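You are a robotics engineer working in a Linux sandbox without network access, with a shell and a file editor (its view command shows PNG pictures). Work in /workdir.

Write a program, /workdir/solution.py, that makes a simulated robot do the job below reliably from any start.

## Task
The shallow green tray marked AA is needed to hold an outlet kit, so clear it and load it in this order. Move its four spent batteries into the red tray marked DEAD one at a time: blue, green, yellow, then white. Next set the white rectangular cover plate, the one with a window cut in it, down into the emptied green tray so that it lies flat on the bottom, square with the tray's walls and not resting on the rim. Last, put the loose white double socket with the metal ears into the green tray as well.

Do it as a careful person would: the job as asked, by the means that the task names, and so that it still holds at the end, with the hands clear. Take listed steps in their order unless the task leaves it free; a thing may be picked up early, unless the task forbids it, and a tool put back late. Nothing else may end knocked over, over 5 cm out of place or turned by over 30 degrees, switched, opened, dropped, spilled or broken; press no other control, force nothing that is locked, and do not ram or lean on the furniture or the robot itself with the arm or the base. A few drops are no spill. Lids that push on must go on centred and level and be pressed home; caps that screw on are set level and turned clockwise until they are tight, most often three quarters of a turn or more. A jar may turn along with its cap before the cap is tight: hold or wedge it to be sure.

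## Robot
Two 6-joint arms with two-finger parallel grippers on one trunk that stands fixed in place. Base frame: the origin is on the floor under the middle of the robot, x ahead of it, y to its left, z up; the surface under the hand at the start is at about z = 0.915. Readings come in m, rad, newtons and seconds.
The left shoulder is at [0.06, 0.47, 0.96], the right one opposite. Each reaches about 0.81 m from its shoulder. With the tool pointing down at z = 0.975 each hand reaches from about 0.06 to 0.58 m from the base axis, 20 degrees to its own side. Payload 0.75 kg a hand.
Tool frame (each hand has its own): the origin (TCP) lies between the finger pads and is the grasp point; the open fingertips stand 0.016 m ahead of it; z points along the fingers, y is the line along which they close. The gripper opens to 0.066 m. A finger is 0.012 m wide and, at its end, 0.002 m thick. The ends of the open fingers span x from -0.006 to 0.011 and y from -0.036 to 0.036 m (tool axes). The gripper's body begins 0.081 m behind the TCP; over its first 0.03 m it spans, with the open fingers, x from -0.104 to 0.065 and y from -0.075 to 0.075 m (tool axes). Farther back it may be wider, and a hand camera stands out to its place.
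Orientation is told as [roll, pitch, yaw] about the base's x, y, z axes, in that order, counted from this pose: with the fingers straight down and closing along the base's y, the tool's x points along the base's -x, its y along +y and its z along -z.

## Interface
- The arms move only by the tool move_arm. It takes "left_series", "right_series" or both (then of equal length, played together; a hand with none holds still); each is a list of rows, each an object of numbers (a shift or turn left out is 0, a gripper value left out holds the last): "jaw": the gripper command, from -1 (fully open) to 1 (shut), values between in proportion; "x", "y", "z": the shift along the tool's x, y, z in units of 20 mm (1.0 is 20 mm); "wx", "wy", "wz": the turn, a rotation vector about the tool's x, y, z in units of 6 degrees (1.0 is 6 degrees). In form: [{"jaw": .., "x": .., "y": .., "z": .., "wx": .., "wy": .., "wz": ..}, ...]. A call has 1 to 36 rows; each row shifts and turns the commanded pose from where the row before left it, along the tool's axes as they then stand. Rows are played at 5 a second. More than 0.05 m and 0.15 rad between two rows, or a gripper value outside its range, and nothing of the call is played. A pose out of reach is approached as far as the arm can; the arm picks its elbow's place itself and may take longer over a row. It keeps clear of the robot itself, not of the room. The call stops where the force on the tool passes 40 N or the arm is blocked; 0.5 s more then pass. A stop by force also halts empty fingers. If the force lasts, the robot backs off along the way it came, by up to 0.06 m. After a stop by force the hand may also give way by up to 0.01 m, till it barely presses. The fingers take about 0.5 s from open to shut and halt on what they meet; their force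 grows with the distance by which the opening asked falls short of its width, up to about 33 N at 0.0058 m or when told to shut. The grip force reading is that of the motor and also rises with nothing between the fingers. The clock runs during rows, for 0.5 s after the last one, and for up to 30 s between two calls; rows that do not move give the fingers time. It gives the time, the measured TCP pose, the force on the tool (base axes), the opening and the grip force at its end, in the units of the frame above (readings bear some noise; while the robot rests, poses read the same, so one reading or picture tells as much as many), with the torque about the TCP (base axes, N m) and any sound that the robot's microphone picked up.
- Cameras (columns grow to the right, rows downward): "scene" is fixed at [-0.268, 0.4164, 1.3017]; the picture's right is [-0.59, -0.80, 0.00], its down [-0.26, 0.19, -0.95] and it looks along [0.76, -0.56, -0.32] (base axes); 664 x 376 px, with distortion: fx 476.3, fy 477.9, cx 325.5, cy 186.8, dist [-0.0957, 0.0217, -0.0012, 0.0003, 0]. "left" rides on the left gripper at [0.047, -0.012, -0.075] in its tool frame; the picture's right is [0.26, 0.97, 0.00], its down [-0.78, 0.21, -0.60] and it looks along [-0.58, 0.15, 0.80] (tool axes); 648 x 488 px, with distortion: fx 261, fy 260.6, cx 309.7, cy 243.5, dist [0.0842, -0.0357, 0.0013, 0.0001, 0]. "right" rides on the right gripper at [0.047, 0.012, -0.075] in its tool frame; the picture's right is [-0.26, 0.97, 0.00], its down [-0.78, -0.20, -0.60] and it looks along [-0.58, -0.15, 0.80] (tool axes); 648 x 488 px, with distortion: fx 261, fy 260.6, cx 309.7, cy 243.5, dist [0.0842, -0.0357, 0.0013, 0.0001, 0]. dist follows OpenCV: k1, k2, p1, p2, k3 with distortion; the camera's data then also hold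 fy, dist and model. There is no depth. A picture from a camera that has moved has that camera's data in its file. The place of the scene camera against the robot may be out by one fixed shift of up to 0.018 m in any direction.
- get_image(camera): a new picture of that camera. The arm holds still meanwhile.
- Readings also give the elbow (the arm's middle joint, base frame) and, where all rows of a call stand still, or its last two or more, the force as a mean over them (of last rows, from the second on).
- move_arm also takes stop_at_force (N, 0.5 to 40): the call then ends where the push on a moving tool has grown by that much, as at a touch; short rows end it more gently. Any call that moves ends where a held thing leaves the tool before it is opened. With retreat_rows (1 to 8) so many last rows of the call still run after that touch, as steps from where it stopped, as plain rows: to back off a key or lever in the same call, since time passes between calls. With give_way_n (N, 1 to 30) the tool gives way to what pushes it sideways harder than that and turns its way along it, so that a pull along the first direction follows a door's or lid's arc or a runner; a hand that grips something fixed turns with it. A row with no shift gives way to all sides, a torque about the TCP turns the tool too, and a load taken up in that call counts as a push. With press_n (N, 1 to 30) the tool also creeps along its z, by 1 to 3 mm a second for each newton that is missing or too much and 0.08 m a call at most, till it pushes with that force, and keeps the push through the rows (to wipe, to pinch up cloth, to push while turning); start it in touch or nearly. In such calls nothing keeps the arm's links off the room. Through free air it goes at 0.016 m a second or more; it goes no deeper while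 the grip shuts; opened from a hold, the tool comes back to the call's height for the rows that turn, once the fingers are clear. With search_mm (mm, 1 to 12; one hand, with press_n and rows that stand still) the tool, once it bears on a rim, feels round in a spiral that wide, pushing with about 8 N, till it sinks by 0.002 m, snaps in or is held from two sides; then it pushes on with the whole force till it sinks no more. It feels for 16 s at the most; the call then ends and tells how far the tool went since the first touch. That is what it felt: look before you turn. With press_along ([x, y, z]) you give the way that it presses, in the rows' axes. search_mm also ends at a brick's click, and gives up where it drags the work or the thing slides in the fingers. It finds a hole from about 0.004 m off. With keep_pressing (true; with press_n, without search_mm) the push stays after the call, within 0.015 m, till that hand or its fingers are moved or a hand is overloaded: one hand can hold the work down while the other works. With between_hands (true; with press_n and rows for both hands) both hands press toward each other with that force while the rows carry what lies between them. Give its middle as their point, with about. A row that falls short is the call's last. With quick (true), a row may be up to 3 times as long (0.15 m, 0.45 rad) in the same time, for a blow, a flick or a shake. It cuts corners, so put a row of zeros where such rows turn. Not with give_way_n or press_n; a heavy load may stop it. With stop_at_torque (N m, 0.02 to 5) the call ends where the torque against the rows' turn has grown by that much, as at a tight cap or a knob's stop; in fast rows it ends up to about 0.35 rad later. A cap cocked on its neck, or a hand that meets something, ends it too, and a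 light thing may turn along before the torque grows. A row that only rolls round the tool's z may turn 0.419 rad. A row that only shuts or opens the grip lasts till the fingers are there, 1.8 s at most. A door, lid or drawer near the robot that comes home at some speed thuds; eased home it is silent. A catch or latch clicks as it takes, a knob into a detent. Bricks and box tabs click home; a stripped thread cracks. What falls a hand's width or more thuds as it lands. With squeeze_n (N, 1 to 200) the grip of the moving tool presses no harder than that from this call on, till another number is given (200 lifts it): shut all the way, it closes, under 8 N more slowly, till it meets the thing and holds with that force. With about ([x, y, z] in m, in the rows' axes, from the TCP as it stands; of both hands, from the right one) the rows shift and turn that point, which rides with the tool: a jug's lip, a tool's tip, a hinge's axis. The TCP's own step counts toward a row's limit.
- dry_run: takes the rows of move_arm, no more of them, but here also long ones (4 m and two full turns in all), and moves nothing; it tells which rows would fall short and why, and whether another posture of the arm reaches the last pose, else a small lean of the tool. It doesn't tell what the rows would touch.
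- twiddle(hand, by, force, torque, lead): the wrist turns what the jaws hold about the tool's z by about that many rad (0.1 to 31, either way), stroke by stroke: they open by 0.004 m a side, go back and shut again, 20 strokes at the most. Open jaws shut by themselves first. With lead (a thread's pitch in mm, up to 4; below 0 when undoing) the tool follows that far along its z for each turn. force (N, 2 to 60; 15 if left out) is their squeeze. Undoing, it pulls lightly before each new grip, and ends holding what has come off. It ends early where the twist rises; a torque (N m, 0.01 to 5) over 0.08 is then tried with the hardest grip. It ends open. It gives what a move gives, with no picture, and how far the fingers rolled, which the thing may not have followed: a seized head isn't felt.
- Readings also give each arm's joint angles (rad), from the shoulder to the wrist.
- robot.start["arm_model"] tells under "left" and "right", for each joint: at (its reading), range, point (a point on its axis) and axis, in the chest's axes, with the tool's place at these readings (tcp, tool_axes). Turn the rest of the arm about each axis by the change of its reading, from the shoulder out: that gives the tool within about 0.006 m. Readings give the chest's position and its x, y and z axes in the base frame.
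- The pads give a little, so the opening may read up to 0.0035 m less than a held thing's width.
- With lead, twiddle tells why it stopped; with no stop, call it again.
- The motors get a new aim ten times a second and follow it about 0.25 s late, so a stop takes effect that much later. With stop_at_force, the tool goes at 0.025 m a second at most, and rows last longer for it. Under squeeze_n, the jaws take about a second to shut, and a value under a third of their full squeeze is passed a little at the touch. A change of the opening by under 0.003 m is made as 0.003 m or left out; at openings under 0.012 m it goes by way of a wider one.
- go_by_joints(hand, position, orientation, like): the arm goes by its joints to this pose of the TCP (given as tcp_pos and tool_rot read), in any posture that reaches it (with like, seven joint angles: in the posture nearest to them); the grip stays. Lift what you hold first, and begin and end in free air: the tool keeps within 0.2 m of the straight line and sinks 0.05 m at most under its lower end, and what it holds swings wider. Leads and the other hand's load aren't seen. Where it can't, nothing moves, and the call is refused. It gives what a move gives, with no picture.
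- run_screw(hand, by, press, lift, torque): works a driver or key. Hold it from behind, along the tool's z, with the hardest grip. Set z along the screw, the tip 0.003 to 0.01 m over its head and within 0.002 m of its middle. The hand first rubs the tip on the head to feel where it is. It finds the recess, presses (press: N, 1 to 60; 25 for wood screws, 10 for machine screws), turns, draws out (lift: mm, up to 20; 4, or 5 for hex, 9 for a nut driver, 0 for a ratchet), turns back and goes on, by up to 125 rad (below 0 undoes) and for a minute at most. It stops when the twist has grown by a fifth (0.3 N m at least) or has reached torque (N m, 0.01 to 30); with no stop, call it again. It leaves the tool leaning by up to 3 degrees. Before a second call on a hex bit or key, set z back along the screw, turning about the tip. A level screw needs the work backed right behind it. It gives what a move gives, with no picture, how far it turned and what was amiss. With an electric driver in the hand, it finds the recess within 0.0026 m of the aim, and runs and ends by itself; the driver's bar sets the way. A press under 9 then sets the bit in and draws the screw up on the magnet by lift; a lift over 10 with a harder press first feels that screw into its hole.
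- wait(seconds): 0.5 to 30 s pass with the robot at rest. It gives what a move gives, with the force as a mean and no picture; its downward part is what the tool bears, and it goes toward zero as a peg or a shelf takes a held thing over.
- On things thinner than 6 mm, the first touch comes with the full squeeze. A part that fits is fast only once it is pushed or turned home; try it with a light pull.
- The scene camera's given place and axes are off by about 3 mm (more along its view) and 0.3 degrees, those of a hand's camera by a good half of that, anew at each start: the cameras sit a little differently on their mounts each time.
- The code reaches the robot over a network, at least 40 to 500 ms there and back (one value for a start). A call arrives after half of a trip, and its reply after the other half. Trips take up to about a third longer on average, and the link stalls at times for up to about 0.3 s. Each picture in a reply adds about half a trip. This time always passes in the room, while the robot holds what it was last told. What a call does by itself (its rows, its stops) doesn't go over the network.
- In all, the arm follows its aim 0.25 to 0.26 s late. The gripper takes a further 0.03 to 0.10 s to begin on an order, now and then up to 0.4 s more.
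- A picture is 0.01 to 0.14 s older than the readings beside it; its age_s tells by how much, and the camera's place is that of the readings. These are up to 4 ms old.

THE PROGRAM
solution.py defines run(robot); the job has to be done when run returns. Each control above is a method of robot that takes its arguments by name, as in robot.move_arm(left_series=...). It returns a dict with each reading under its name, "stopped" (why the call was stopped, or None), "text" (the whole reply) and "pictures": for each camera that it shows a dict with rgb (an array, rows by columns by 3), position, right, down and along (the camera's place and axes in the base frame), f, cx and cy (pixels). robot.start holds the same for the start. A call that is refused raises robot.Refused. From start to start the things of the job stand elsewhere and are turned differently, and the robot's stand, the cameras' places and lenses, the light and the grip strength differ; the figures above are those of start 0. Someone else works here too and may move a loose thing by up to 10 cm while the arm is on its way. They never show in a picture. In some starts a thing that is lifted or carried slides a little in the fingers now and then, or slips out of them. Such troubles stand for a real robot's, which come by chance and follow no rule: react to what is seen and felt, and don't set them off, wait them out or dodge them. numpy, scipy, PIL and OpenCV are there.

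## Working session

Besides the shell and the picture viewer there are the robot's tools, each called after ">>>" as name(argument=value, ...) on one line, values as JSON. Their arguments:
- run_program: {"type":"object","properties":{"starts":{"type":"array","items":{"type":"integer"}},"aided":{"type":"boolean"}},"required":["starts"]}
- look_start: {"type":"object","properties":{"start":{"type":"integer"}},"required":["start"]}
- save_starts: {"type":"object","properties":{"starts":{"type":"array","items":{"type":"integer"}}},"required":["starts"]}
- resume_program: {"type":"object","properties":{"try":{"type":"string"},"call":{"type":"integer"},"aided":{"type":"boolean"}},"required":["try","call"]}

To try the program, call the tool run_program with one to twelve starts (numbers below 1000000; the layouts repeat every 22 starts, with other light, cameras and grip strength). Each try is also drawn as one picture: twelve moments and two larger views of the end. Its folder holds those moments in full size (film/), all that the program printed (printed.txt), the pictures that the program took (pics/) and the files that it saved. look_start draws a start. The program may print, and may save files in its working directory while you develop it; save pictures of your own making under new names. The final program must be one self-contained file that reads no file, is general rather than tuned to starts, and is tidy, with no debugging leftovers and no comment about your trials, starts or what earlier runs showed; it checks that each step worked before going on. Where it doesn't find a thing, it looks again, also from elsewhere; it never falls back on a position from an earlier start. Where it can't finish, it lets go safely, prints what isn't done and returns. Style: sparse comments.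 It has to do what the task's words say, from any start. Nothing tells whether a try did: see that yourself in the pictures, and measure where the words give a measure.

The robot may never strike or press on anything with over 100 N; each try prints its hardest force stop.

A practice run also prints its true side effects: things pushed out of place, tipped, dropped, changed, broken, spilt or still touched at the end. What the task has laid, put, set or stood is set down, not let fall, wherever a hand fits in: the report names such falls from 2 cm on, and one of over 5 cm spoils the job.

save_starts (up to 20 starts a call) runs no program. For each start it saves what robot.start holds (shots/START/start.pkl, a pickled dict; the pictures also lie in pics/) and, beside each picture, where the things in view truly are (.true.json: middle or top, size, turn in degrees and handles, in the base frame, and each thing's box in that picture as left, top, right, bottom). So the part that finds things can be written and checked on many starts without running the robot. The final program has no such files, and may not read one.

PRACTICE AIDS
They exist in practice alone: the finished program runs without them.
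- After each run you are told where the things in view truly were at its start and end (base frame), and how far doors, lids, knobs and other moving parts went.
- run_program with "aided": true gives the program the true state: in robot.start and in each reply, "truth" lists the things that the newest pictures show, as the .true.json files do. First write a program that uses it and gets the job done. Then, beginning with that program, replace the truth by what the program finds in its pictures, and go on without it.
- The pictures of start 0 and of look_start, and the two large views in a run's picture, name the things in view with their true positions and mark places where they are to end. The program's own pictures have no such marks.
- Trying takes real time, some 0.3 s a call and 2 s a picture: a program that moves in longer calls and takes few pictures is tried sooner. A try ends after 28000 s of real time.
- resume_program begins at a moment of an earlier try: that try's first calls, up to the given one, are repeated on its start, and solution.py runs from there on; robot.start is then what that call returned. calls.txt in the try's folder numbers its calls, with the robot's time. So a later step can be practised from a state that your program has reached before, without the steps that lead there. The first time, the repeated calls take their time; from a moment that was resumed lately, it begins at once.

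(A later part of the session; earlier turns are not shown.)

View /workdir/v/a.png

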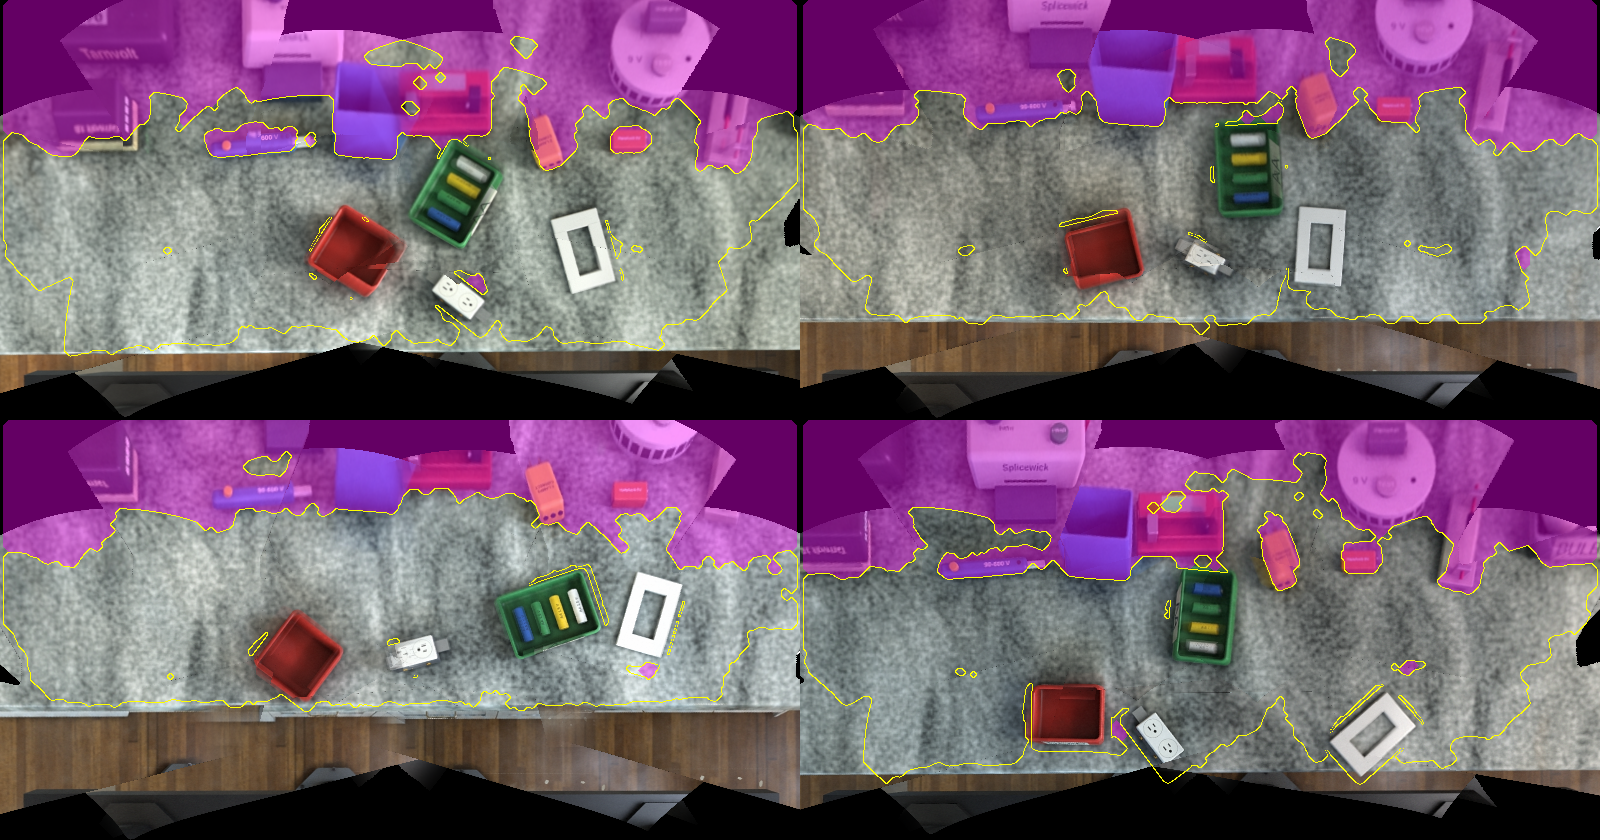

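```bash
cd /workdir && ls && wc -l src/*.py devlog.py && cat src/a_base.py
```

```text
__pycache__
bats.py
build.sh
dev.py
devlog.py
ed.py
exp1.py
lay.py
mont.py
mv.py
o.sh
off.py
pic.py
pics
probe2_head.py
probe_head.py
runs
shots
slam.py
solution.py
src
start0
t1.py
t10.py
t11.py
t12.py
t13.py
t14.py
t15.py
t16.py
t17.py
t18.py
t19.py
t2.py
t20.py
t3.py
t4.py
t5.py
t6.py
t7.py
t8.py
t9.py
v
  327 src/a_base.py
  246 src/b_view.py
  251 src/c_things.py
  138 src/d_scene.py
  188 src/e_plan.py
  265 src/f_job.py
   32 devlog.py
 1447 total
"""Clears the green tray of its batteries, then loads it with the cover plate and the socket."""
import collections
import copy
import itertools

import cv2
import numpy as np
from scipy import ndimage
from scipy.optimize import least_squares
from scipy.spatial.transform import Rotation

BENCH = 0.915
UP = np.array([0.0, 0.0, 1.0])
DOWN = np.diag([-1.0, 1.0, -1.0])
TIP = np.array([0.004, 0.0, 0.0155])  # hand poses are those of this point, between the fingers' ends
OPEN = 0.066
REACH = 0.578  # shoulder to wrist
IMPOSSIBLE = 40  # a cost


class Setback(Exception):
    """A step did not work out; the job looks again and retries."""


class DeadEnd(Exception):
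    """The job cannot be finished."""


# ---------------------------------------------------------------- geometry

def pose(position=(0, 0, 0), rotation=np.eye(3)):
    position, rotation = np.asarray(position, float), np.asarray(rotation, float)
    T = np.zeros(np.broadcast_shapes(position.shape[:-1], rotation.shape[:-2]) + (4, 4))
    T[..., :3, :3], T[..., :3, 3], T[..., 3, 3] = rotation, position, 1
    return T


def turn(axis, angle):
    angle = np.asarray(angle, float)
    i, j = {'x': (1, 2), 'y': (2, 0), 'z': (0, 1)}[axis]
    R = np.zeros(angle.shape + (3, 3)) + np.eye(3)
    R[..., i, i] = R[..., j, j] = np.cos(angle)
    R[..., j, i], R[..., i, j] = np.sin(angle), -np.sin(angle)
    return R


def from_rotvec(v):
    return Rotation.from_rotvec(v).as_matrix()


def to_rotvec(R):
    return Rotation.from_matrix(R).as_rotvec()


def inv(T):
    return np.linalg.inv(T)


def apply(T, points):
    return points @ np.swapaxes(T[..., :3, :3], -1, -2) + T[..., None, :3, 3]


def shifted(T, by):
    return pose(T[..., :3, 3] + by, T[..., :3, :3])


def flat_pose(x, y, z, yaw):
    return pose(np.stack(np.broadcast_arrays(x, y, z), -1), turn('z', yaw))


def heading(T):
    return np.arctan2(T[..., 1, 0], T[..., 0, 0])


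def slant(T):
    return np.arccos(np.minimum(np.abs(T[..., 2, 2]), 1))


def norm(v):
    return np.sqrt(np.einsum('...i,...i', v, v))


def unit(v):
    return v / np.maximum(norm(v), 1e-12)[..., None]


def grid(*axes):
    return np.stack(np.meshgrid(*axes, indexing='ij'), -1).reshape(-1, len(axes)).astype(float)


# ---------------------------------------------------------------- the hand's shape

# Sections of a finger: distance behind its end, x from, x to, inner y, outer y (from half the opening).
FINGER = np.array([[0.000, -0.0049, 0.0048, 0.0000, 0.0024],
                   [0.042, -0.0200, 0.0135, 0.0040, 0.0197],
                   [0.050, -0.0228, 0.0180, 0.0047, 0.0235],
                   [0.058, -0.0256, 0.0215, 0.0055, 0.0255],
                   [0.068, -0.0275, 0.0240, 0.0063, 0.0265],
                   [0.073, -0.0240, 0.0170, 0.0065, 0.0270],
                   [0.097, -0.0220, 0.0150, 0.0085, 0.0300]])


def finger_section(depth, width, side):
    x0, x1, y0, y1 = (np.interp(depth, FINGER[:, 0], FINGER[:, k]) for k in range(1, 5))
    return grid([x0, x1], side * (width / 2 + np.array([y0, y1])), [-depth])


def hand_points(width):
    """Points all over the fingers and the underside of the gripper's body, for each of the openings."""
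    depths = np.r_[0:0.073:0.003, 0.08, 0.09]
    fingers = np.array([finger_section(depth, 1e-6, side) for depth in depths for side in (1, -1)])
    fingers = np.vstack([*fingers, *(fingers[:12, :2] + fingers[:12, 2:]) / 2])
    body = grid(np.linspace(-0.11, 0.065, 6), np.linspace(-0.078, 0.078, 6), [-0.088])
    parting = np.vstack([np.sign(fingers) * [0, 0.5, 0], 0 * body])
    return np.vstack([fingers, body]) + np.asarray(width)[..., None, None] * parting


def finger_outline(width):
    """Points on the fingertips' edges as the hand's camera sees them, their directions, and points within."""
    points, directions, within = [], [], []
    for side in (1, -1):
        end, back = finger_section(0, width, side), finger_section(0.03, width, side)
        for a, b in ((end[3], back[3]), (end[0], back[0]), (end[0], end[2])):
            for t in np.linspace(0.2, 0.8, 8):
                points.append(a + t * (b - a))
                directions.append(b - a)
                within.append(finger_section(0.02, width, side).mean(0))
    return np.array(points), np.array(directions), np.array(within)


# ---------------------------------------------------------------- one arm

class Arm:
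    """Kinematics and motion. Angles are: waist, shoulder, elbow, forearm roll, wrist pitch, tool roll."""

    # Calibration: joint offsets, sag of shoulder and elbow, base shift, camera shift, camera turn.
    SPREAD = np.array([.03, .015, .015, .06, .02, .05, .02, .02] + [.002] * 3 + [.0003] * 3 + [.003] * 3)

    def __init__(self, robot, name):
        self.robot, self.name = robot, name
        self.side = 1 if name == 'left' else -1
        model = robot.start['arm_model'][name]
        points = np.array(model['point'])
        self.shoulder = points[1] + np.round(robot.start['chest position'], 3)
        self.upper, self.fore = norm(points[3] - points[1]), norm(points[5] - points[3])
        self.hand = TIP + UP * norm(model['tcp'] - points[5])
        self.calibration = np.zeros(len(self.SPREAD))
        self.mount = np.eye(4)
        self.mount_shift = np.zeros(3)
        self.lag_trim = np.zeros((2, 6))
        self.command = None
        self.take(robot.start)

    def forward(self, q):
        waist = turn('z', q[..., 0])
        upper, fore = waist @ turn('y', q[..., 1]), waist @ turn('y', q[..., 1] + q[..., 2])
        R = fore @ turn('x', q[..., 3]) @ turn('y', q[..., 4]) @ turn('x', q[..., 5]) @ turn('y', np.pi / 2)
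        return pose(self.shoulder + self.upper * upper[..., 0] + self.fore * fore[..., 0] + R @ self.hand, R)

    def wrist(self, T):
        return T[..., :3, 3] - T[..., :3, :3] @ self.hand - self.shoulder

    def inverse(self, T):
        w = self.wrist(T)
        span = np.minimum(norm(w), self.upper + self.fore - 1e-6)
        waist, dip = np.arctan2(w[..., 1], w[..., 0]), -np.arctan2(w[..., 2], norm(w[..., :2]))
        rise, fall = (np.arccos(np.clip((span ** 2 + a ** 2 - b ** 2) / (2 * span * a), -1, 1))
                      for a, b in ((self.upper, self.fore), (self.fore, self.upper)))
        W = turn('y', -dip - fall) @ turn('z', -waist) @ T[..., :3, :3] @ turn('y', -np.pi / 2)
        return np.stack([waist, dip - rise, rise + fall, np.arctan2(W[..., 1, 0], -W[..., 2, 0]),
                         np.arccos(np.clip(W[..., 0, 0], -1, 1)), np.arctan2(W[..., 0, 1], W[..., 0, 2])], -1)

    def levers(self, q):
        """How far out the weight hangs from the shoulder and from the elbow."""
        T = self.forward(q)
        out = norm((self.wrist(T) + 0.06 * T[..., :3, 2])[..., :2])
        return out, out - self.upper * np.cos(q[..., 1])

    def offsets(self, q, calibration):
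        out, fore = self.levers(q)
        error = np.zeros_like(q) + calibration[:6]
        error[..., 1] += calibration[6] * (out - 0.5)
        error[..., 2] += calibration[7] * (fore - 0.3)
        return error

    def true_pose(self, q, calibration=None):
        calibration = self.calibration if calibration is None else calibration
        return shifted(self.forward(q + self.offsets(q, calibration)), calibration[8:11])

    def angles_for(self, T):
        q = self.inverse(shifted(T, -self.calibration[8:11]))
        return q - self.offsets(q - self.offsets(q, self.calibration), self.calibration)

    def camera_in_hand(self, calibration=None):
        calibration = self.calibration if calibration is None else calibration
        return pose(calibration[11:14], from_rotvec(calibration[14:17])) @ shifted(self.mount, self.mount_shift)

    @property
    def pose(self):
        return self.true_pose(self.q)

    def take(self, reply):
        R = Rotation.from_euler('xyz', reply[self.name + '_tool_rot']).as_matrix() @ DOWN
        self.read = pose(reply[self.name + '_tcp_pos'], R) @ pose(TIP)
        self.q = self.inverse(self.read)
        self.width = reply[self.name + '_grip_width']

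    def strain(self, T):
        """A cost for awkward postures."""
        q, span = self.inverse(T), norm(self.wrist(T))
        excess = np.maximum([5 * (span - REACH), 5 * (0.25 - span), 0.35 - q[..., 4], q[..., 4] - 2.08,
                             np.abs(q[..., 3]) - 1.4, np.abs(q[..., 5]) - 2.5], 0).sum(0)
        stretch = np.clip(1 + (span - REACH) / 0.025, 0, 1)
        return 0.15 * q[..., 5] ** 2 + 0.4 * stretch ** 2 + IMPOSSIBLE * (np.minimum(excess / 0.02, 1) + 4 * excess)

    def within_reach(self, T):
        """The pose, leant about the fingertips toward the shoulder as far as the arm needs."""
        axis = unit(np.cross(T[:3, 3] - self.shoulder, UP))
        lean = np.radians(np.arange(0, 70, 0.25))
        options = pose(T[:3, 3], from_rotvec(lean[:, None] * axis) @ T[:3, :3])
        fine = (norm(self.wrist(options)) < REACH + 0.003) & (self.inverse(options)[:, 4] < 2.13)
        if not fine.any():
            raise Setback('a pose is out of reach')
        return options[fine.argmax()]

    def lag(self, q, sense):
        """How far each joint's command has to lead it, against weight and friction, to move in that sense."""
        out, fore = self.levers(q)
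        weight = np.array([0, -0.053 * out, -0.018 * fore, 0, 0, 0])
        friction = np.array([0.0025, 0.008 + 0.030 * out, 0.004 + 0.019 * fore, 0.0035, 0.0055, 0.0035])
        return weight + sense * friction + np.where(sense > 0, self.lag_trim[0], np.where(
            sense < 0, self.lag_trim[1], self.lag_trim.mean(0)))

    def anchor(self):
        """Gives the arm an absolute command that holds it where it is, from which later rows can count."""
        target = self.forward(self.q + self.lag(self.q, np.zeros(6)))
        tcp = target @ pose(-TIP)
        try:
            self.take(self.robot.go_by_joints(
                hand=self.name, position=tcp[:3, 3].tolist(),
                orientation=Rotation.from_matrix(tcp[:3, :3] @ DOWN).as_euler('xyz').tolist()))
            self.command = target
        except self.robot.Refused:
            self.command = self.read

    def play(self, commands, jaw=None, **options):
        rows = []
        for before, after in zip([self.command] + commands, commands):
            step = pose(TIP) @ inv(before) @ after @ pose(-TIP)
            values = np.r_[step[:3, 3] / 0.02, to_rotvec(step[:3, :3]) / np.radians(6)]
            rows.append(dict(zip(('x', 'y', 'z', 'wx', 'wy', 'wz'), np.round(values, 6).tolist())))
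        if jaw is not None:
            rows[0]['jaw'] = float(np.clip(1 - 2 * jaw / OPEN, -1, 1))
        self.command = commands[-1]
        for first in range(0, len(rows), 36):
            reply = self.robot.move_arm(**{self.name + '_series': rows[first:first + 36]}, **options)
            self.take(reply)
            if reply['stopped']:
                self.command = None
                return reply['stopped']
        return None

    def path(self, start, goal, step):
        a, b = self.angles_for(start), self.angles_for(goal)
        count = int(np.ceil(max(norm(goal[:3, 3] - start[:3, 3]) / step, np.abs(b - a)[3:].sum() / 0.16,
                                norm(to_rotvec(start[:3, :3].T @ goal[:3, :3])) / 0.11, 1)))
        t = np.arange(1, count + 1)[:, None] / count
        poses = pose(start[:3, 3] + t * (goal - start)[:3, 3], self.true_pose(a + t * (b - a))[:, :3, :3])
        return [self.angles_for(self.within_reach(T)) for T in poses]

    def move(self, *goals, step=0.025, jaw=None):
        """Moves the fingertips in straight lines through the goals, a step to a row."""
        if self.command is None:
            self.anchor()
        angles, start = [], self.pose
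        for goal in goals:
            goal = self.within_reach(goal)
            angles += self.path(start, goal, step)
            start = goal
        aims, held, sense = [], self.q, np.zeros(6)
        for q in angles:
            moving = np.abs(q - held) > np.where((q - held) * sense > 0, 0, 0.001)
            new = np.where(moving, np.sign(q - held), sense)
            if (new != sense)[:3].any():  # the slack is taken up first, so that the joints start together
                aims.append(held + self.lag(held, np.where(new == sense, new, 0.8 * new)))
            held, sense = np.where(moving, q, held), new
            aims.append(held + self.lag(held, sense))
        commands = [self.command]
        for aim in aims:
            last, T = commands[-1], self.forward(aim)
            spin = to_rotvec(T[:3, :3] @ last[:3, :3].T)
            count = int(max(norm((T - last)[:3, 3]) / 0.045, norm(spin) / 0.145)) + 1
            commands += [pose(last[:3, 3] + t * (T - last)[:3, 3], from_rotvec(t * spin) @ last[:3, :3])
                         for t in np.arange(1, count + 1) / count]
        self.sense = sense
        return self.play(commands[1:] + commands[-1:], jaw)

    def joint_error(self, goal, spread):
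        """The joints' likeliest share in the distance to the goal; damped, since the arm is often nearly straight."""
        def twist(T):
            return np.concatenate([(T - here)[..., :3, 3] / 0.0007, to_rotvec(T[..., :3, :3] @ here[:3, :3].T) / 0.004], -1)

        here = self.pose
        J = twist(self.true_pose(self.q + 1e-5 * np.eye(6))).T / 1e-5
        return np.linalg.solve(J.T @ J + np.eye(6) / spread ** 2, J.T @ twist(goal))

    def travel(self, *goals, step=0.025, jaw=None):
        """A move that ends in free air, and so shows how much lead the joints need."""
        stopped = self.move(*goals, step=step, jaw=jaw)
        if not stopped:
            short = self.joint_error(self.within_reach(goals[-1]), 0.005)
            self.lag_trim += 0.2 * np.clip(short, -0.008, 0.008) * [self.sense > 0, self.sense < 0]
        return stopped

    def settle(self, goal, across=0.0012, height=0.002, tries=5):
        goal = self.within_reach(goal)
        for _ in range(tries):
            error = (goal - self.pose)[:3, 3]
            if norm(error[:2]) < across and abs(error[2]) < height:
                break
            self.travel(self.true_pose(self.q + self.joint_error(goal, 0.015)), step=0.006)

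    def set_jaw(self, width, **options):
        if self.command is None:
            self.anchor()
        self.play([self.command] * 3, width, **options)
```

```bash
cd /workdir && cat src/e_plan.py src/f_job.py
```

```text
# ---------------------------------------------------------------- planning

GRASP_CHOICES, SPOT_CHOICES = 6, 7
Plan = collections.namedtuple('Plan', 'cost arm goal grasp spot')
Load = collections.namedtuple('Load', 'thing grip width')  # grip: the hand's pose in the thing's frame


def best_choice(cost, count, start=None, rng=np.random.default_rng(0)):
    """Minimises a cost over so many numbers in [-1, 1], by sampling ever closer round the best so far."""
    choices = rng.uniform(-1, 1, (900, count)) * np.where(rng.random((900, count)) < 0.4, 0.2, 1)
    if start is not None:
        choices[0] = start
    costs = cost(choices)
    for scale, kept in zip(np.geomspace(0.6, 0.03, 22), np.geomspace(40, 4, 22).astype(int)):
        best = np.argsort(costs)[:kept]
        trials = np.repeat(choices[best], 160 // kept, 0)
        trials = np.clip(trials + scale * rng.standard_normal(trials.shape) * (rng.random(trials.shape) < 0.35), -1, 1)
        choices, costs = np.vstack([choices[best], trials]), np.r_[costs[best], cost(trials)]
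    return costs.min(), choices[costs.argmin()][None]


def nearness(gap, scale=0.0016):
    return np.exp(-np.maximum(gap, 0) / scale) - np.minimum(gap, 0) / scale


def crowding(scene, points, but, battery_weight):
    return sum((battery_weight if thing in scene.batteries else 8) * (nearness(gap) + 2 * (gap < 0))
               for thing, gap in scene.gaps(points, but).items())


def posture(arm, hands):
    return arm.strain(hands) + (slant(hands) / 0.55) ** 2 + (slant(hands) / 0.8) ** 8


def pick_cost(scene, arm, thing, lying, choice):
    grip, width, opening, cost = thing.grasp(choice)
    local = apply(grip, hand_points(opening))
    closing = [apply(grip, hand_points(width + share * (opening - width))[:, :8]) for share in (0.3, 0.65)]
    return (cost + posture(arm, lying @ grip) + 8 * nearness(thing.distance(local).min(1))
            + crowding(scene, apply(lying, np.concatenate([local] + closing, 1)), [thing], 5))


def spot(scene, thing, goal, choice):
    """For choices in [-1, 1]: poses to let a thing go at, and their costs. The goal is a tray or a pose on the bench."""
    x, y, yaw, half_turn, about_x, about_y, height = choice.T
    tray = goal if isinstance(goal, Tray) else None
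    if tray is None:
        frame, leeway, cost = goal, (0.01, 0.01, 0.2), x ** 2 + y ** 2 + yaw ** 2
    elif thing in scene.batteries:  # toward the walls, which leaves room for the next
        frame, leeway = tray.pose, (0.03, 0.03, 1.7)
        cost = 1.5 - 1.5 * np.abs(y * np.cos(1.7 * yaw) - x * np.sin(1.7 * yaw)) + 0.7 * np.sin(3.4 * yaw) ** 2
    elif thing is scene.plate:
        frame, leeway, cost = tray.pose, (0, 0.005, 0), 0
    else:  # askew, so that it bridges the plate's window
        frame, leeway, cost = tray.pose, (0.005, 0.008, 0.5), x ** 2 + y ** 2 + 3 * (np.abs(yaw) - 0.4) ** 2
    R = turn('z', yaw * leeway[2] + np.pi * (half_turn > 0))
    R = R @ turn('y', about_y * thing.TILTS[1]) @ turn('x', about_x * thing.TILTS[0])
    fall = -(R[:, 2] @ thing.surface.T).min(1) - thing.top + 0.012 * np.maximum(height, 0)
    T = frame @ pose(np.stack([x * leeway[0], y * leeway[1], 0 * x], 1), R)
    T[:, 2, 3] = scene.floor(thing, tray) + thing.top + fall
    if tray is None:
        return T, cost + fall / 0.002
    outside = box_distance(apply(inv(frame) @ T, thing.surface), tray.inside).max(1) > 0
    return T, cost + fall / 0.005 + (fall / 0.012) ** 6 + IMPOSSIBLE * outside


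def place_cost(scene, arm, thing, grip, width, goal, choice):
    T, cost = spot(scene, thing, goal, choice)
    points = np.concatenate([apply(T @ grip, hand_points(width + 0.003)), apply(T, thing.surface)], 1)
    but = [thing, scene.plate] if goal is scene.green else [thing]
    return cost + posture(arm, T @ grip) + crowding(scene, points, but, 2)


def bench_spot(scene, thing, choice):
    x, y, yaw = choice.T
    T = flat_pose(0.38 + 0.14 * x, 0.35 * y, BENCH + thing.top, 1.7 * yaw)
    points = apply(T, thing.surface)
    room = WORKTOP.look_up(scene.room, points[..., :2]).min(1)
    return T, IMPOSSIBLE * (nearness(room, 0.01) + nearness(scene.gap(points, [thing]), 0.005))


def plan_carry(scene, arm, thing, goal):
    def split(choices):
        return np.hsplit(np.insert(choices, 0, hold, 1), [GRASP_CHOICES])

    def cost(choices):
        grasp, where = split(choices)
        grip, width = thing.grasp(grasp)[:2]
        return pick_cost(scene, arm, thing, thing.pose, grasp) + place_cost(scene, arm, thing, grip, width, goal, where)

    plans = []
    for hold in (-1, 1, -1, 1):
        total, choice = best_choice(cost, GRASP_CHOICES + SPOT_CHOICES - 1)
        plans.append(Plan(total, arm, goal, *split(choice)))
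    return min(plans, key=lambda plan: plan.cost)


def plan_relay(scene, first, second, thing, tray):
    """The first arm lays the thing on bare bench, where the second can take it as it needs to."""
    def cost(choices):
        grasp, where = choices[:, :GRASP_CHOICES], choices[:, GRASP_CHOICES:-3]
        grip, width = thing.grasp(grasp)[:2]
        lying, total = bench_spot(scene, thing, choices[:, -3:])
        stretch = np.maximum(norm((lying[:, :3, 3] - first.shoulder)[:, :2]) - 0.52, 0)
        return (total + (stretch / 0.06) ** 2 + pick_cost(scene, second, thing, lying, grasp)
                + place_cost(scene, second, thing, grip, width, tray, where))

    onward, choice = best_choice(cost, GRASP_CHOICES + SPOT_CHOICES + 3)
    plan = plan_carry(scene, first, thing, bench_spot(scene, thing, choice[:, -3:])[0][0])
    return plan._replace(cost=plan.cost + onward + 3)


def plan_step(scene, arms, thing, tray):
    def reaching(T):
        return [arm for arm in arms if norm(T[:3, 3] - arm.shoulder) < REACH + 0.17]

    plans = [plan_carry(scene, arm, thing, tray) for arm in reaching(thing.pose) if arm in reaching(tray.pose)]
    if all(plan.cost > 9 for plan in plans):
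        plans += [plan_relay(scene, first, second, thing, tray)
                  for first in reaching(thing.pose) for second in reaching(tray.pose)]
    plans = [plan for plan in plans if plan.cost < 1.5 * IMPOSSIBLE]
    if not plans:
        raise Setback(f'no hand can take the {thing.name} to the {tray.name}')
    return min(plans, key=lambda plan: plan.cost)


def plan_release(scene, arm, load, goal, start):
    """Where to let go of what the hand holds: at the goal if it can, else anywhere on bare bench."""
    if goal is not None:
        total, choice = best_choice(lambda choices: place_cost(scene, arm, *load, goal, choices), SPOT_CHOICES, start)
        if total < IMPOSSIBLE / 2:
            return spot(scene, load.thing, goal, choice)[0][0]

    def cost(choices):
        lying, total = bench_spot(scene, load.thing, choices[:, -3:])
        return total + 10 * norm((lying - arm.pose)[:, :2, 3]) + place_cost(scene, arm, *load, lying, choices[:, :-3])

    choice = best_choice(cost, SPOT_CHOICES + 3)[1]
    return spot(scene, load.thing, bench_spot(scene, load.thing, choice[:, -3:])[0], choice[:, :-3])[0][0]


def plan_view(scene, view, place, size, like, load):
    """A pose for the hand from which a box shows whole, from near and above. The view tells what the hand hides."""
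    arm, body = view.arm, moving_points(view.width, load)[::2]
    marks = apply(place, grid(np.linspace(-1, 1, 7), np.linspace(-1, 1, 7), [1]) * (size / 2 + [0.012, 0.012, 0]))

    def hands(choices):
        position = [*place[:2, 3], BENCH + 0.125] + choices[:, :3] * [0.25, 0.25, 0.09]
        return pose(position, from_rotvec(choices[:, 3:] * [0.9, 0.9, 0]) @ turn('z', 2 * choices[:, 5]) @ like[:3, :3])

    def cost(choices):
        H = hands(choices)
        hidden = 1 - view.sees(apply(view.hand @ inv(H), marks)).mean(1)
        sight = (H @ arm.camera_in_hand() - place)[:, :3, 3]
        total = (14 * hidden + 10 * norm(sight) + 8 * (1 - unit(sight)[:, 2]) + arm.strain(H)
                 + 10 * nearness(headroom(scene, apply(H, body), load)) + 0.3 * norm(choices[:, 3:]) ** 2)
        if load:  # low, level and well over the bench
            total += (30 * (H[:, 2, 3] - BENCH) + 6 * norm(choices[:, 3:]) ** 2
                      + 25 * nearness(WORKTOP.look_up(scene.room, H[:, :2, 3]), 0.025))
        return total

    total, choice = best_choice(cost, 6)
    return total, hands(choice)[0]


def moving_points(width, load):
    return np.vstack([hand_points(width)] + ([apply(inv(load.grip), load.thing.surface)] if load else []))


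def headroom(scene, points, load):
    """How much lower the points could pass. A load is carried low, so that it would not fall far."""
    above = points[..., 2].min(-1) - BENCH
    if load:
        return np.minimum(scene.gap(points, [load.thing]) - 0.009, above - 0.045)
    return np.minimum(scene.gap(points) - 0.02, above - 0.055)


def plan_route(scene, arm, goal, width, load):
    """Two poses, above the hand and above the goal, with a clear straight way between them."""
    start, body = arm.pose, moving_points(width, load)
    for level in min(start[2, 3], goal[2, 3]) + np.arange(0, 0.2, 0.003):
        ends = [arm.within_reach(shifted(T, max(level - T[2, 3], 0) * UP)) for T in (start, goal)]
        way = np.concatenate([ends, arm.true_pose(np.array(arm.path(*ends, 0.012)))])
        if headroom(scene, apply(way, body), load).min() > 0:
            return ends
    raise Setback('the way is blocked')


# ---------------------------------------------------------------- the job

class Job:
    # For the left hand, mirrored for the right: x, y, height over the bench, yaw and lean in degrees.
    SURVEY = [(0.27, 0.14, 0.20, 0, 0), (0.39, 0.10, 0.18, -10, 0), (0.41, -0.11, 0.10, 20, 42),
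              (0.40, -0.03, 0.08, -50, 28), (0.40, 0.15, 0.075, -110, 0), (0.45, 0.28, 0.18, 0, 0),
              (0.37, 0.25, 0.08, 60, 0), (0.28, 0.44, 0.21, 0, 0)]

    def __init__(self, robot):
        self.arms = [Arm(robot, 'left'), Arm(robot, 'right')]
        self.scene = Scene()
        self.arm = None  # the one at work; the other waits at the last pose of the survey
        self.load = None
        self.open_views = {}

    def survey_pose(self, index):
        x, y, height, yaw, lean = self.SURVEY[index]
        position = np.array([x, y * self.arm.side, BENCH + height])
        leaning = from_rotvec(np.radians(lean) * unit(np.cross(position - self.arm.shoulder, UP)))
        return pose(position, leaning @ turn('z', np.radians(yaw * self.arm.side)) @ DOWN)

    def survey(self):
        """Pictures the bench with both hands, to calibrate the arms and to see what lies where."""
        inner, outer = sorted(self.arms, key=lambda arm: abs(arm.pose[1, 3]))
        self.arm = outer
        self.go(self.survey_pose(-1))
        views, order = [], list(range(len(self.SURVEY)))
        for self.arm, indices in ((inner, order), (outer, order[::-1])):
            for index in indices:
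                self.go(self.survey_pose(index), jaw=OPEN)
                views.append(View(self.arm))
            fit_mount(self.arm, views[-len(indices):])
            self.open_views[self.arm] = views[-1]
        misfit = calibrate(self.arms, views)
        print('#calibration', misfit)
        if misfit > 1:
            raise DeadEnd('the arms could not be calibrated')
        self.scene.add_free(bare_bench(views))
        for thing in self.scene.things[:4]:
            found = [s for view in views for s in self.scene.sightings(thing, None, view, False) if s.score > 0.3]
            if found:
                self.scene.put(thing, max(found, key=lambda sighting: sighting.score).pose)
        for thing in self.scene.things[:4]:
            if thing.pose is None:
                self.locate(thing)

    # moving

    def check_load(self):
        if self.load and self.arm.width < self.load.width - 0.006:
            thing, T = self.load.thing, self.arm.pose @ inv(self.load.grip)
            thing.pose = flat_pose(*T[:2, 3], self.scene.floor(thing, self.scene.tray_under(T)) + thing.top, heading(T))
            self.load = None
            raise Setback(f'the {thing.name} is not in the fingers')

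    def go(self, goal, step=0.025, jaw=None):
        for _ in range(3):
            stopped = self.arm.travel(goal, step=min(step, 0.016) if self.load else step, jaw=jaw)
            self.check_load()
            if not stopped:
                return
            step /= 2
        raise Setback('the arm was stopped: ' + stopped)

    def fly(self, goal, jaw=None):
        goal = self.arm.within_reach(goal)
        rise, over = plan_route(self.scene, self.arm, goal, max(self.arm.width, jaw or 0), self.load)
        if rise[2, 3] > self.arm.pose[2, 3] + 0.002:
            self.go(rise, 0.01)
        self.go(over, jaw=jaw)
        if over[2, 3] > goal[2, 3] + 0.002:
            self.go(goal, 0.01)

    def use(self, arm):
        if self.arm not in (arm, None):
            self.fly(self.survey_pose(-1), OPEN)
        self.arm = arm

    def lower(self, goal, press):
        """Eases the hand down to the goal and a little past it. Returns how far above the goal it stays."""
        near = shifted(goal, 0.005 * UP)
        self.arm.move(near, step=0.005)
        print('#near', ((self.arm.pose - near)[:3, 3] * 1000).round(1))
        if (self.arm.pose - near)[2, 3] > 0.006:
            return (self.arm.pose - goal)[2, 3]
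        self.arm.settle(near, 0.0012, 0.004, 2)
        for _ in range(3):
            stopped = self.arm.move(shifted(goal, -press * UP), step=0.003)
            above = (self.arm.pose - goal)[2, 3]
            print('#lower', round(press * 1000, 1), ((self.arm.pose - goal)[:3, 3] * 1000).round(1), np.degrees(to_rotvec(self.arm.pose[:3, :3] @ goal[:3, :3].T)).round(1))
            if stopped or above < 0.001:
                break
            press += min(above, 0.003)
        return above

    # looking

    def look(self):
        """A new picture. What the hand holds is measured in it, and then left out of it."""
        view = View(self.arm).locate()
        if self.load:
            thing, grip, _ = self.load
            sighting = max((thing.fit(view, view.hand @ inv(grip), HELD * scale, 0.004 * scale) for scale in (1, 3)),
                           key=lambda sighting: round(sighting.fit, 1))
            D = grip @ inv(view.hand) @ sighting.pose
            print('#held', round(sighting.seen, 2), round(sighting.fit, 2), (D[:3, 3] * 1000).round(1), np.degrees(to_rotvec(D[:3, :3])).round(1))
            if sighting.seen > 0.15 and sighting.fit > 0.7:
                self.load = self.load._replace(grip=inv(sighting.pose) @ view.hand)
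        return self.past_load(view)

    def past_load(self, view):
        if not self.load:
            return view
        return view.only(~view.cover(apply(view.hand @ inv(self.load.grip), self.load.thing.surface), 4))

    def look_at(self, place, size, like=None):
        options = []
        for arm in [self.arm] if self.load else self.arms:
            view = copy.copy(self.open_views[arm])
            view.width = arm.width if self.load else OPEN
            cost, hand = plan_view(self.scene, self.past_load(view.locate()), place, size,
                                   arm.pose if like is None else like, self.load)
            options.append((cost + 1.2 * (arm is not self.arm), arm, hand))
        _, arm, hand = min(options, key=lambda option: option[0])
        print('#view', arm.name, [round(o[0], 1) for o in options], hand[:3, 3].round(3))
        self.use(arm)
        self.fly(hand, None if self.load else OPEN)
        return self.look()

    def spot_in(self, view, thing):
        """Looks for a thing in a view, after bringing the trays up to date, and then also its neighbours."""
        def shows(other):
            return (other is not thing and other.pose is not None and not (self.load and other is self.load.thing)
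                    and norm((view.camera - other.pose)[:3, 3]) < 0.3 and view.sees(apply(other.pose, other.surface)).mean() > 0.7)

        scene = self.scene
        for tray in filter(shows, scene.trays):
            scene.find(tray, view)
        sighting = scene.find(thing, view)
        for other in scene.steps:
            if shows(other):
                scene.find(other, view, [scene.tray_under(other.pose)])
            elif other in scene.batteries and other.pose is None and shows(scene.green):
                scene.find(other, view, [scene.green])
        return sighting

    def closer_look(self, thing, like):
        home = self.scene.green if thing.pose is None else self.scene.tray_under(thing.pose) or thing
        for _ in range(2):
            expected = home.pose
            sighting = self.spot_in(self.look_at(expected, home.size, like), thing)
            if norm((home.pose - expected)[:2, 3]) < 0.02:
                break
        return sighting

    def search(self, thing, like=None):
        """Gets a close look at a thing: where it was last seen, else round about, else all over the bench."""
        if (thing.pose is not None or thing in self.scene.batteries) and self.closer_look(thing, like):
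            return True
        last = (self.arm.pose if thing.pose is None else thing.pose)[:2, 3]
        places = list(last + np.array([[-0.06, -0.06], [-0.06, 0.06], [0.05, 0.06], [0.05, -0.06]]))
        if not self.load:
            places += sorted(grid([0.3, 0.41, 0.52], np.arange(-0.45, 0.5, 0.15)), key=lambda xy: norm(xy - last))
        return any(self.spot_in(self.look_at(pose((x, y, BENCH)), np.array([0.12, 0.14, 0]), like), thing)
                   and self.closer_look(thing, like) for x, y in places)

    def locate(self, thing):
        if not (self.search(thing) or self.search(thing, pose(rotation=turn('z', np.pi / 2) @ DOWN))):
            raise DeadEnd(f'the {thing.name} is nowhere to be seen')

    # handling

    def pick(self, thing, plan):
        grip, width, opening, _ = (values[0] for values in thing.grasp(plan.grasp))
        print('#pick', thing.name, plan.arm.name, round(plan.cost, 1), 'w', width, round(opening, 4), 'lean', round(np.degrees(slant(thing.pose @ grip))), plan.grasp.round(2))
        back = pose((0, 0, -0.03))
        self.use(plan.arm)
        self.fly(thing.pose @ grip @ back, opening)
        if not self.scene.follow(thing, self.look()):
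            raise Setback(f'the {thing.name} has moved')
        hand = thing.pose @ grip
        self.arm.settle(hand @ pose((0, 0, -0.006 - min(thing.size[2], 0.02))))
        if self.lower(hand, 0.002 if thing is self.scene.plate else 0) > max(0.6 * thing.size[2], 0.007):
            self.go(hand @ back, 0.006)
            raise Setback(f'the fingers did not get round the {thing.name}')
        self.arm.set_jaw(0, squeeze_n=25)
        print('#closed', self.arm.width, ((self.arm.pose - hand)[:3, 3] * 1000).round(1))
        if not -0.005 < self.arm.width - width < 0.004:
            self.arm.set_jaw(opening)
            self.go(hand @ back, 0.006)
            raise Setback(f'the fingers missed the {thing.name}')
        self.load = Load(thing, inv(thing.pose) @ self.arm.pose, width)
        self.load.grip[:3, 3] -= grip[:3, 1] * (grip[:3, 1] @ (self.load.grip - grip)[:3, 3])  # the jaws centre it

    def place(self, goal, choice=None):
        scene, thing = self.scene, self.load.thing
        if isinstance(goal, Tray) and not self.search(goal, spot(scene, thing, goal, choice)[0][0] @ self.load.grip):
            self.place(None)
            self.locate(goal)
            return
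        lying = plan_release(scene, self.arm, self.load, goal, choice)
        tray = scene.tray_under(lying)
        print('#place', tray and tray.name, lying[:3, 3].round(4), round(np.degrees(heading(lying)), 1), 'lean', round(np.degrees(slant(lying @ self.load.grip))))
        rim = BENCH + (tray.size[2] if tray else 0.02)
        entry = (rim + 0.01 - apply(lying, thing.surface)[:, 2].min()) * UP
        if tray:
            entry[:2] = np.clip((tray.pose - lying)[:2, 3], -0.003, 0.003)
        self.fly(shifted(lying, entry) @ self.load.grip)
        view = self.look()
        if tray:
            before = tray.pose
            if not scene.follow(tray, view):
                raise Setback(f'the {tray.name} has moved')
            lying = tray.pose @ inv(before) @ lying
        hand = lying @ self.load.grip
        self.arm.settle(shifted(hand, entry))
        self.check_load()
        if self.lower(hand, 0.001) > (0.016 if thing in scene.batteries else 0.008):
            self.go(shifted(hand, entry), 0.006)
            raise Setback(f'the {thing.name} would not go down')
        self.arm.set_jaw(self.load.width + 0.006)
        self.load = None
        thing.pose = flat_pose(*lying[:2, 3], scene.floor(thing, tray) + thing.top, heading(lying))
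        self.go(self.arm.pose @ pose((0, 0, -0.03)), 0.006)

    def carry_out(self, thing, tray):
        plan, placings = None, 0
        for _ in range(14):
            try:
                if not self.load:
                    self.locate(thing)
                    if self.scene.lies_in(thing, tray):
                        return
                    plan, placings = plan_step(self.scene, self.arms, thing, tray), 0
                    self.pick(thing, plan)
                placings += 1
                self.place(plan.goal if placings <= 3 else None, plan.spot)
            except Setback as trouble:
                print(f'Trying again: {trouble}.')
        raise DeadEnd(f'the {thing.name} could not be put into the {tray.name}')

    def finish(self):
        if self.load:
            self.place(None)
        self.use(None)


def run(robot):
    job = Job(robot)
    steps = list(job.scene.steps.items())
    try:
        job.survey()
        while steps:
            job.carry_out(*steps[0])
            steps.pop(0)
        print('All done.')
    except (Setback, DeadEnd, robot.Refused) as trouble:
        print(f'Giving up: {trouble}.')
        print('Not done: ' + ', '.join(f'{thing.name} into the {tray.name}' for thing, tray in steps) + '.')
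    try:
        job.finish()
    except (Setback, robot.Refused) as trouble:
        print(f'The hand is not clear: {trouble}.')
```

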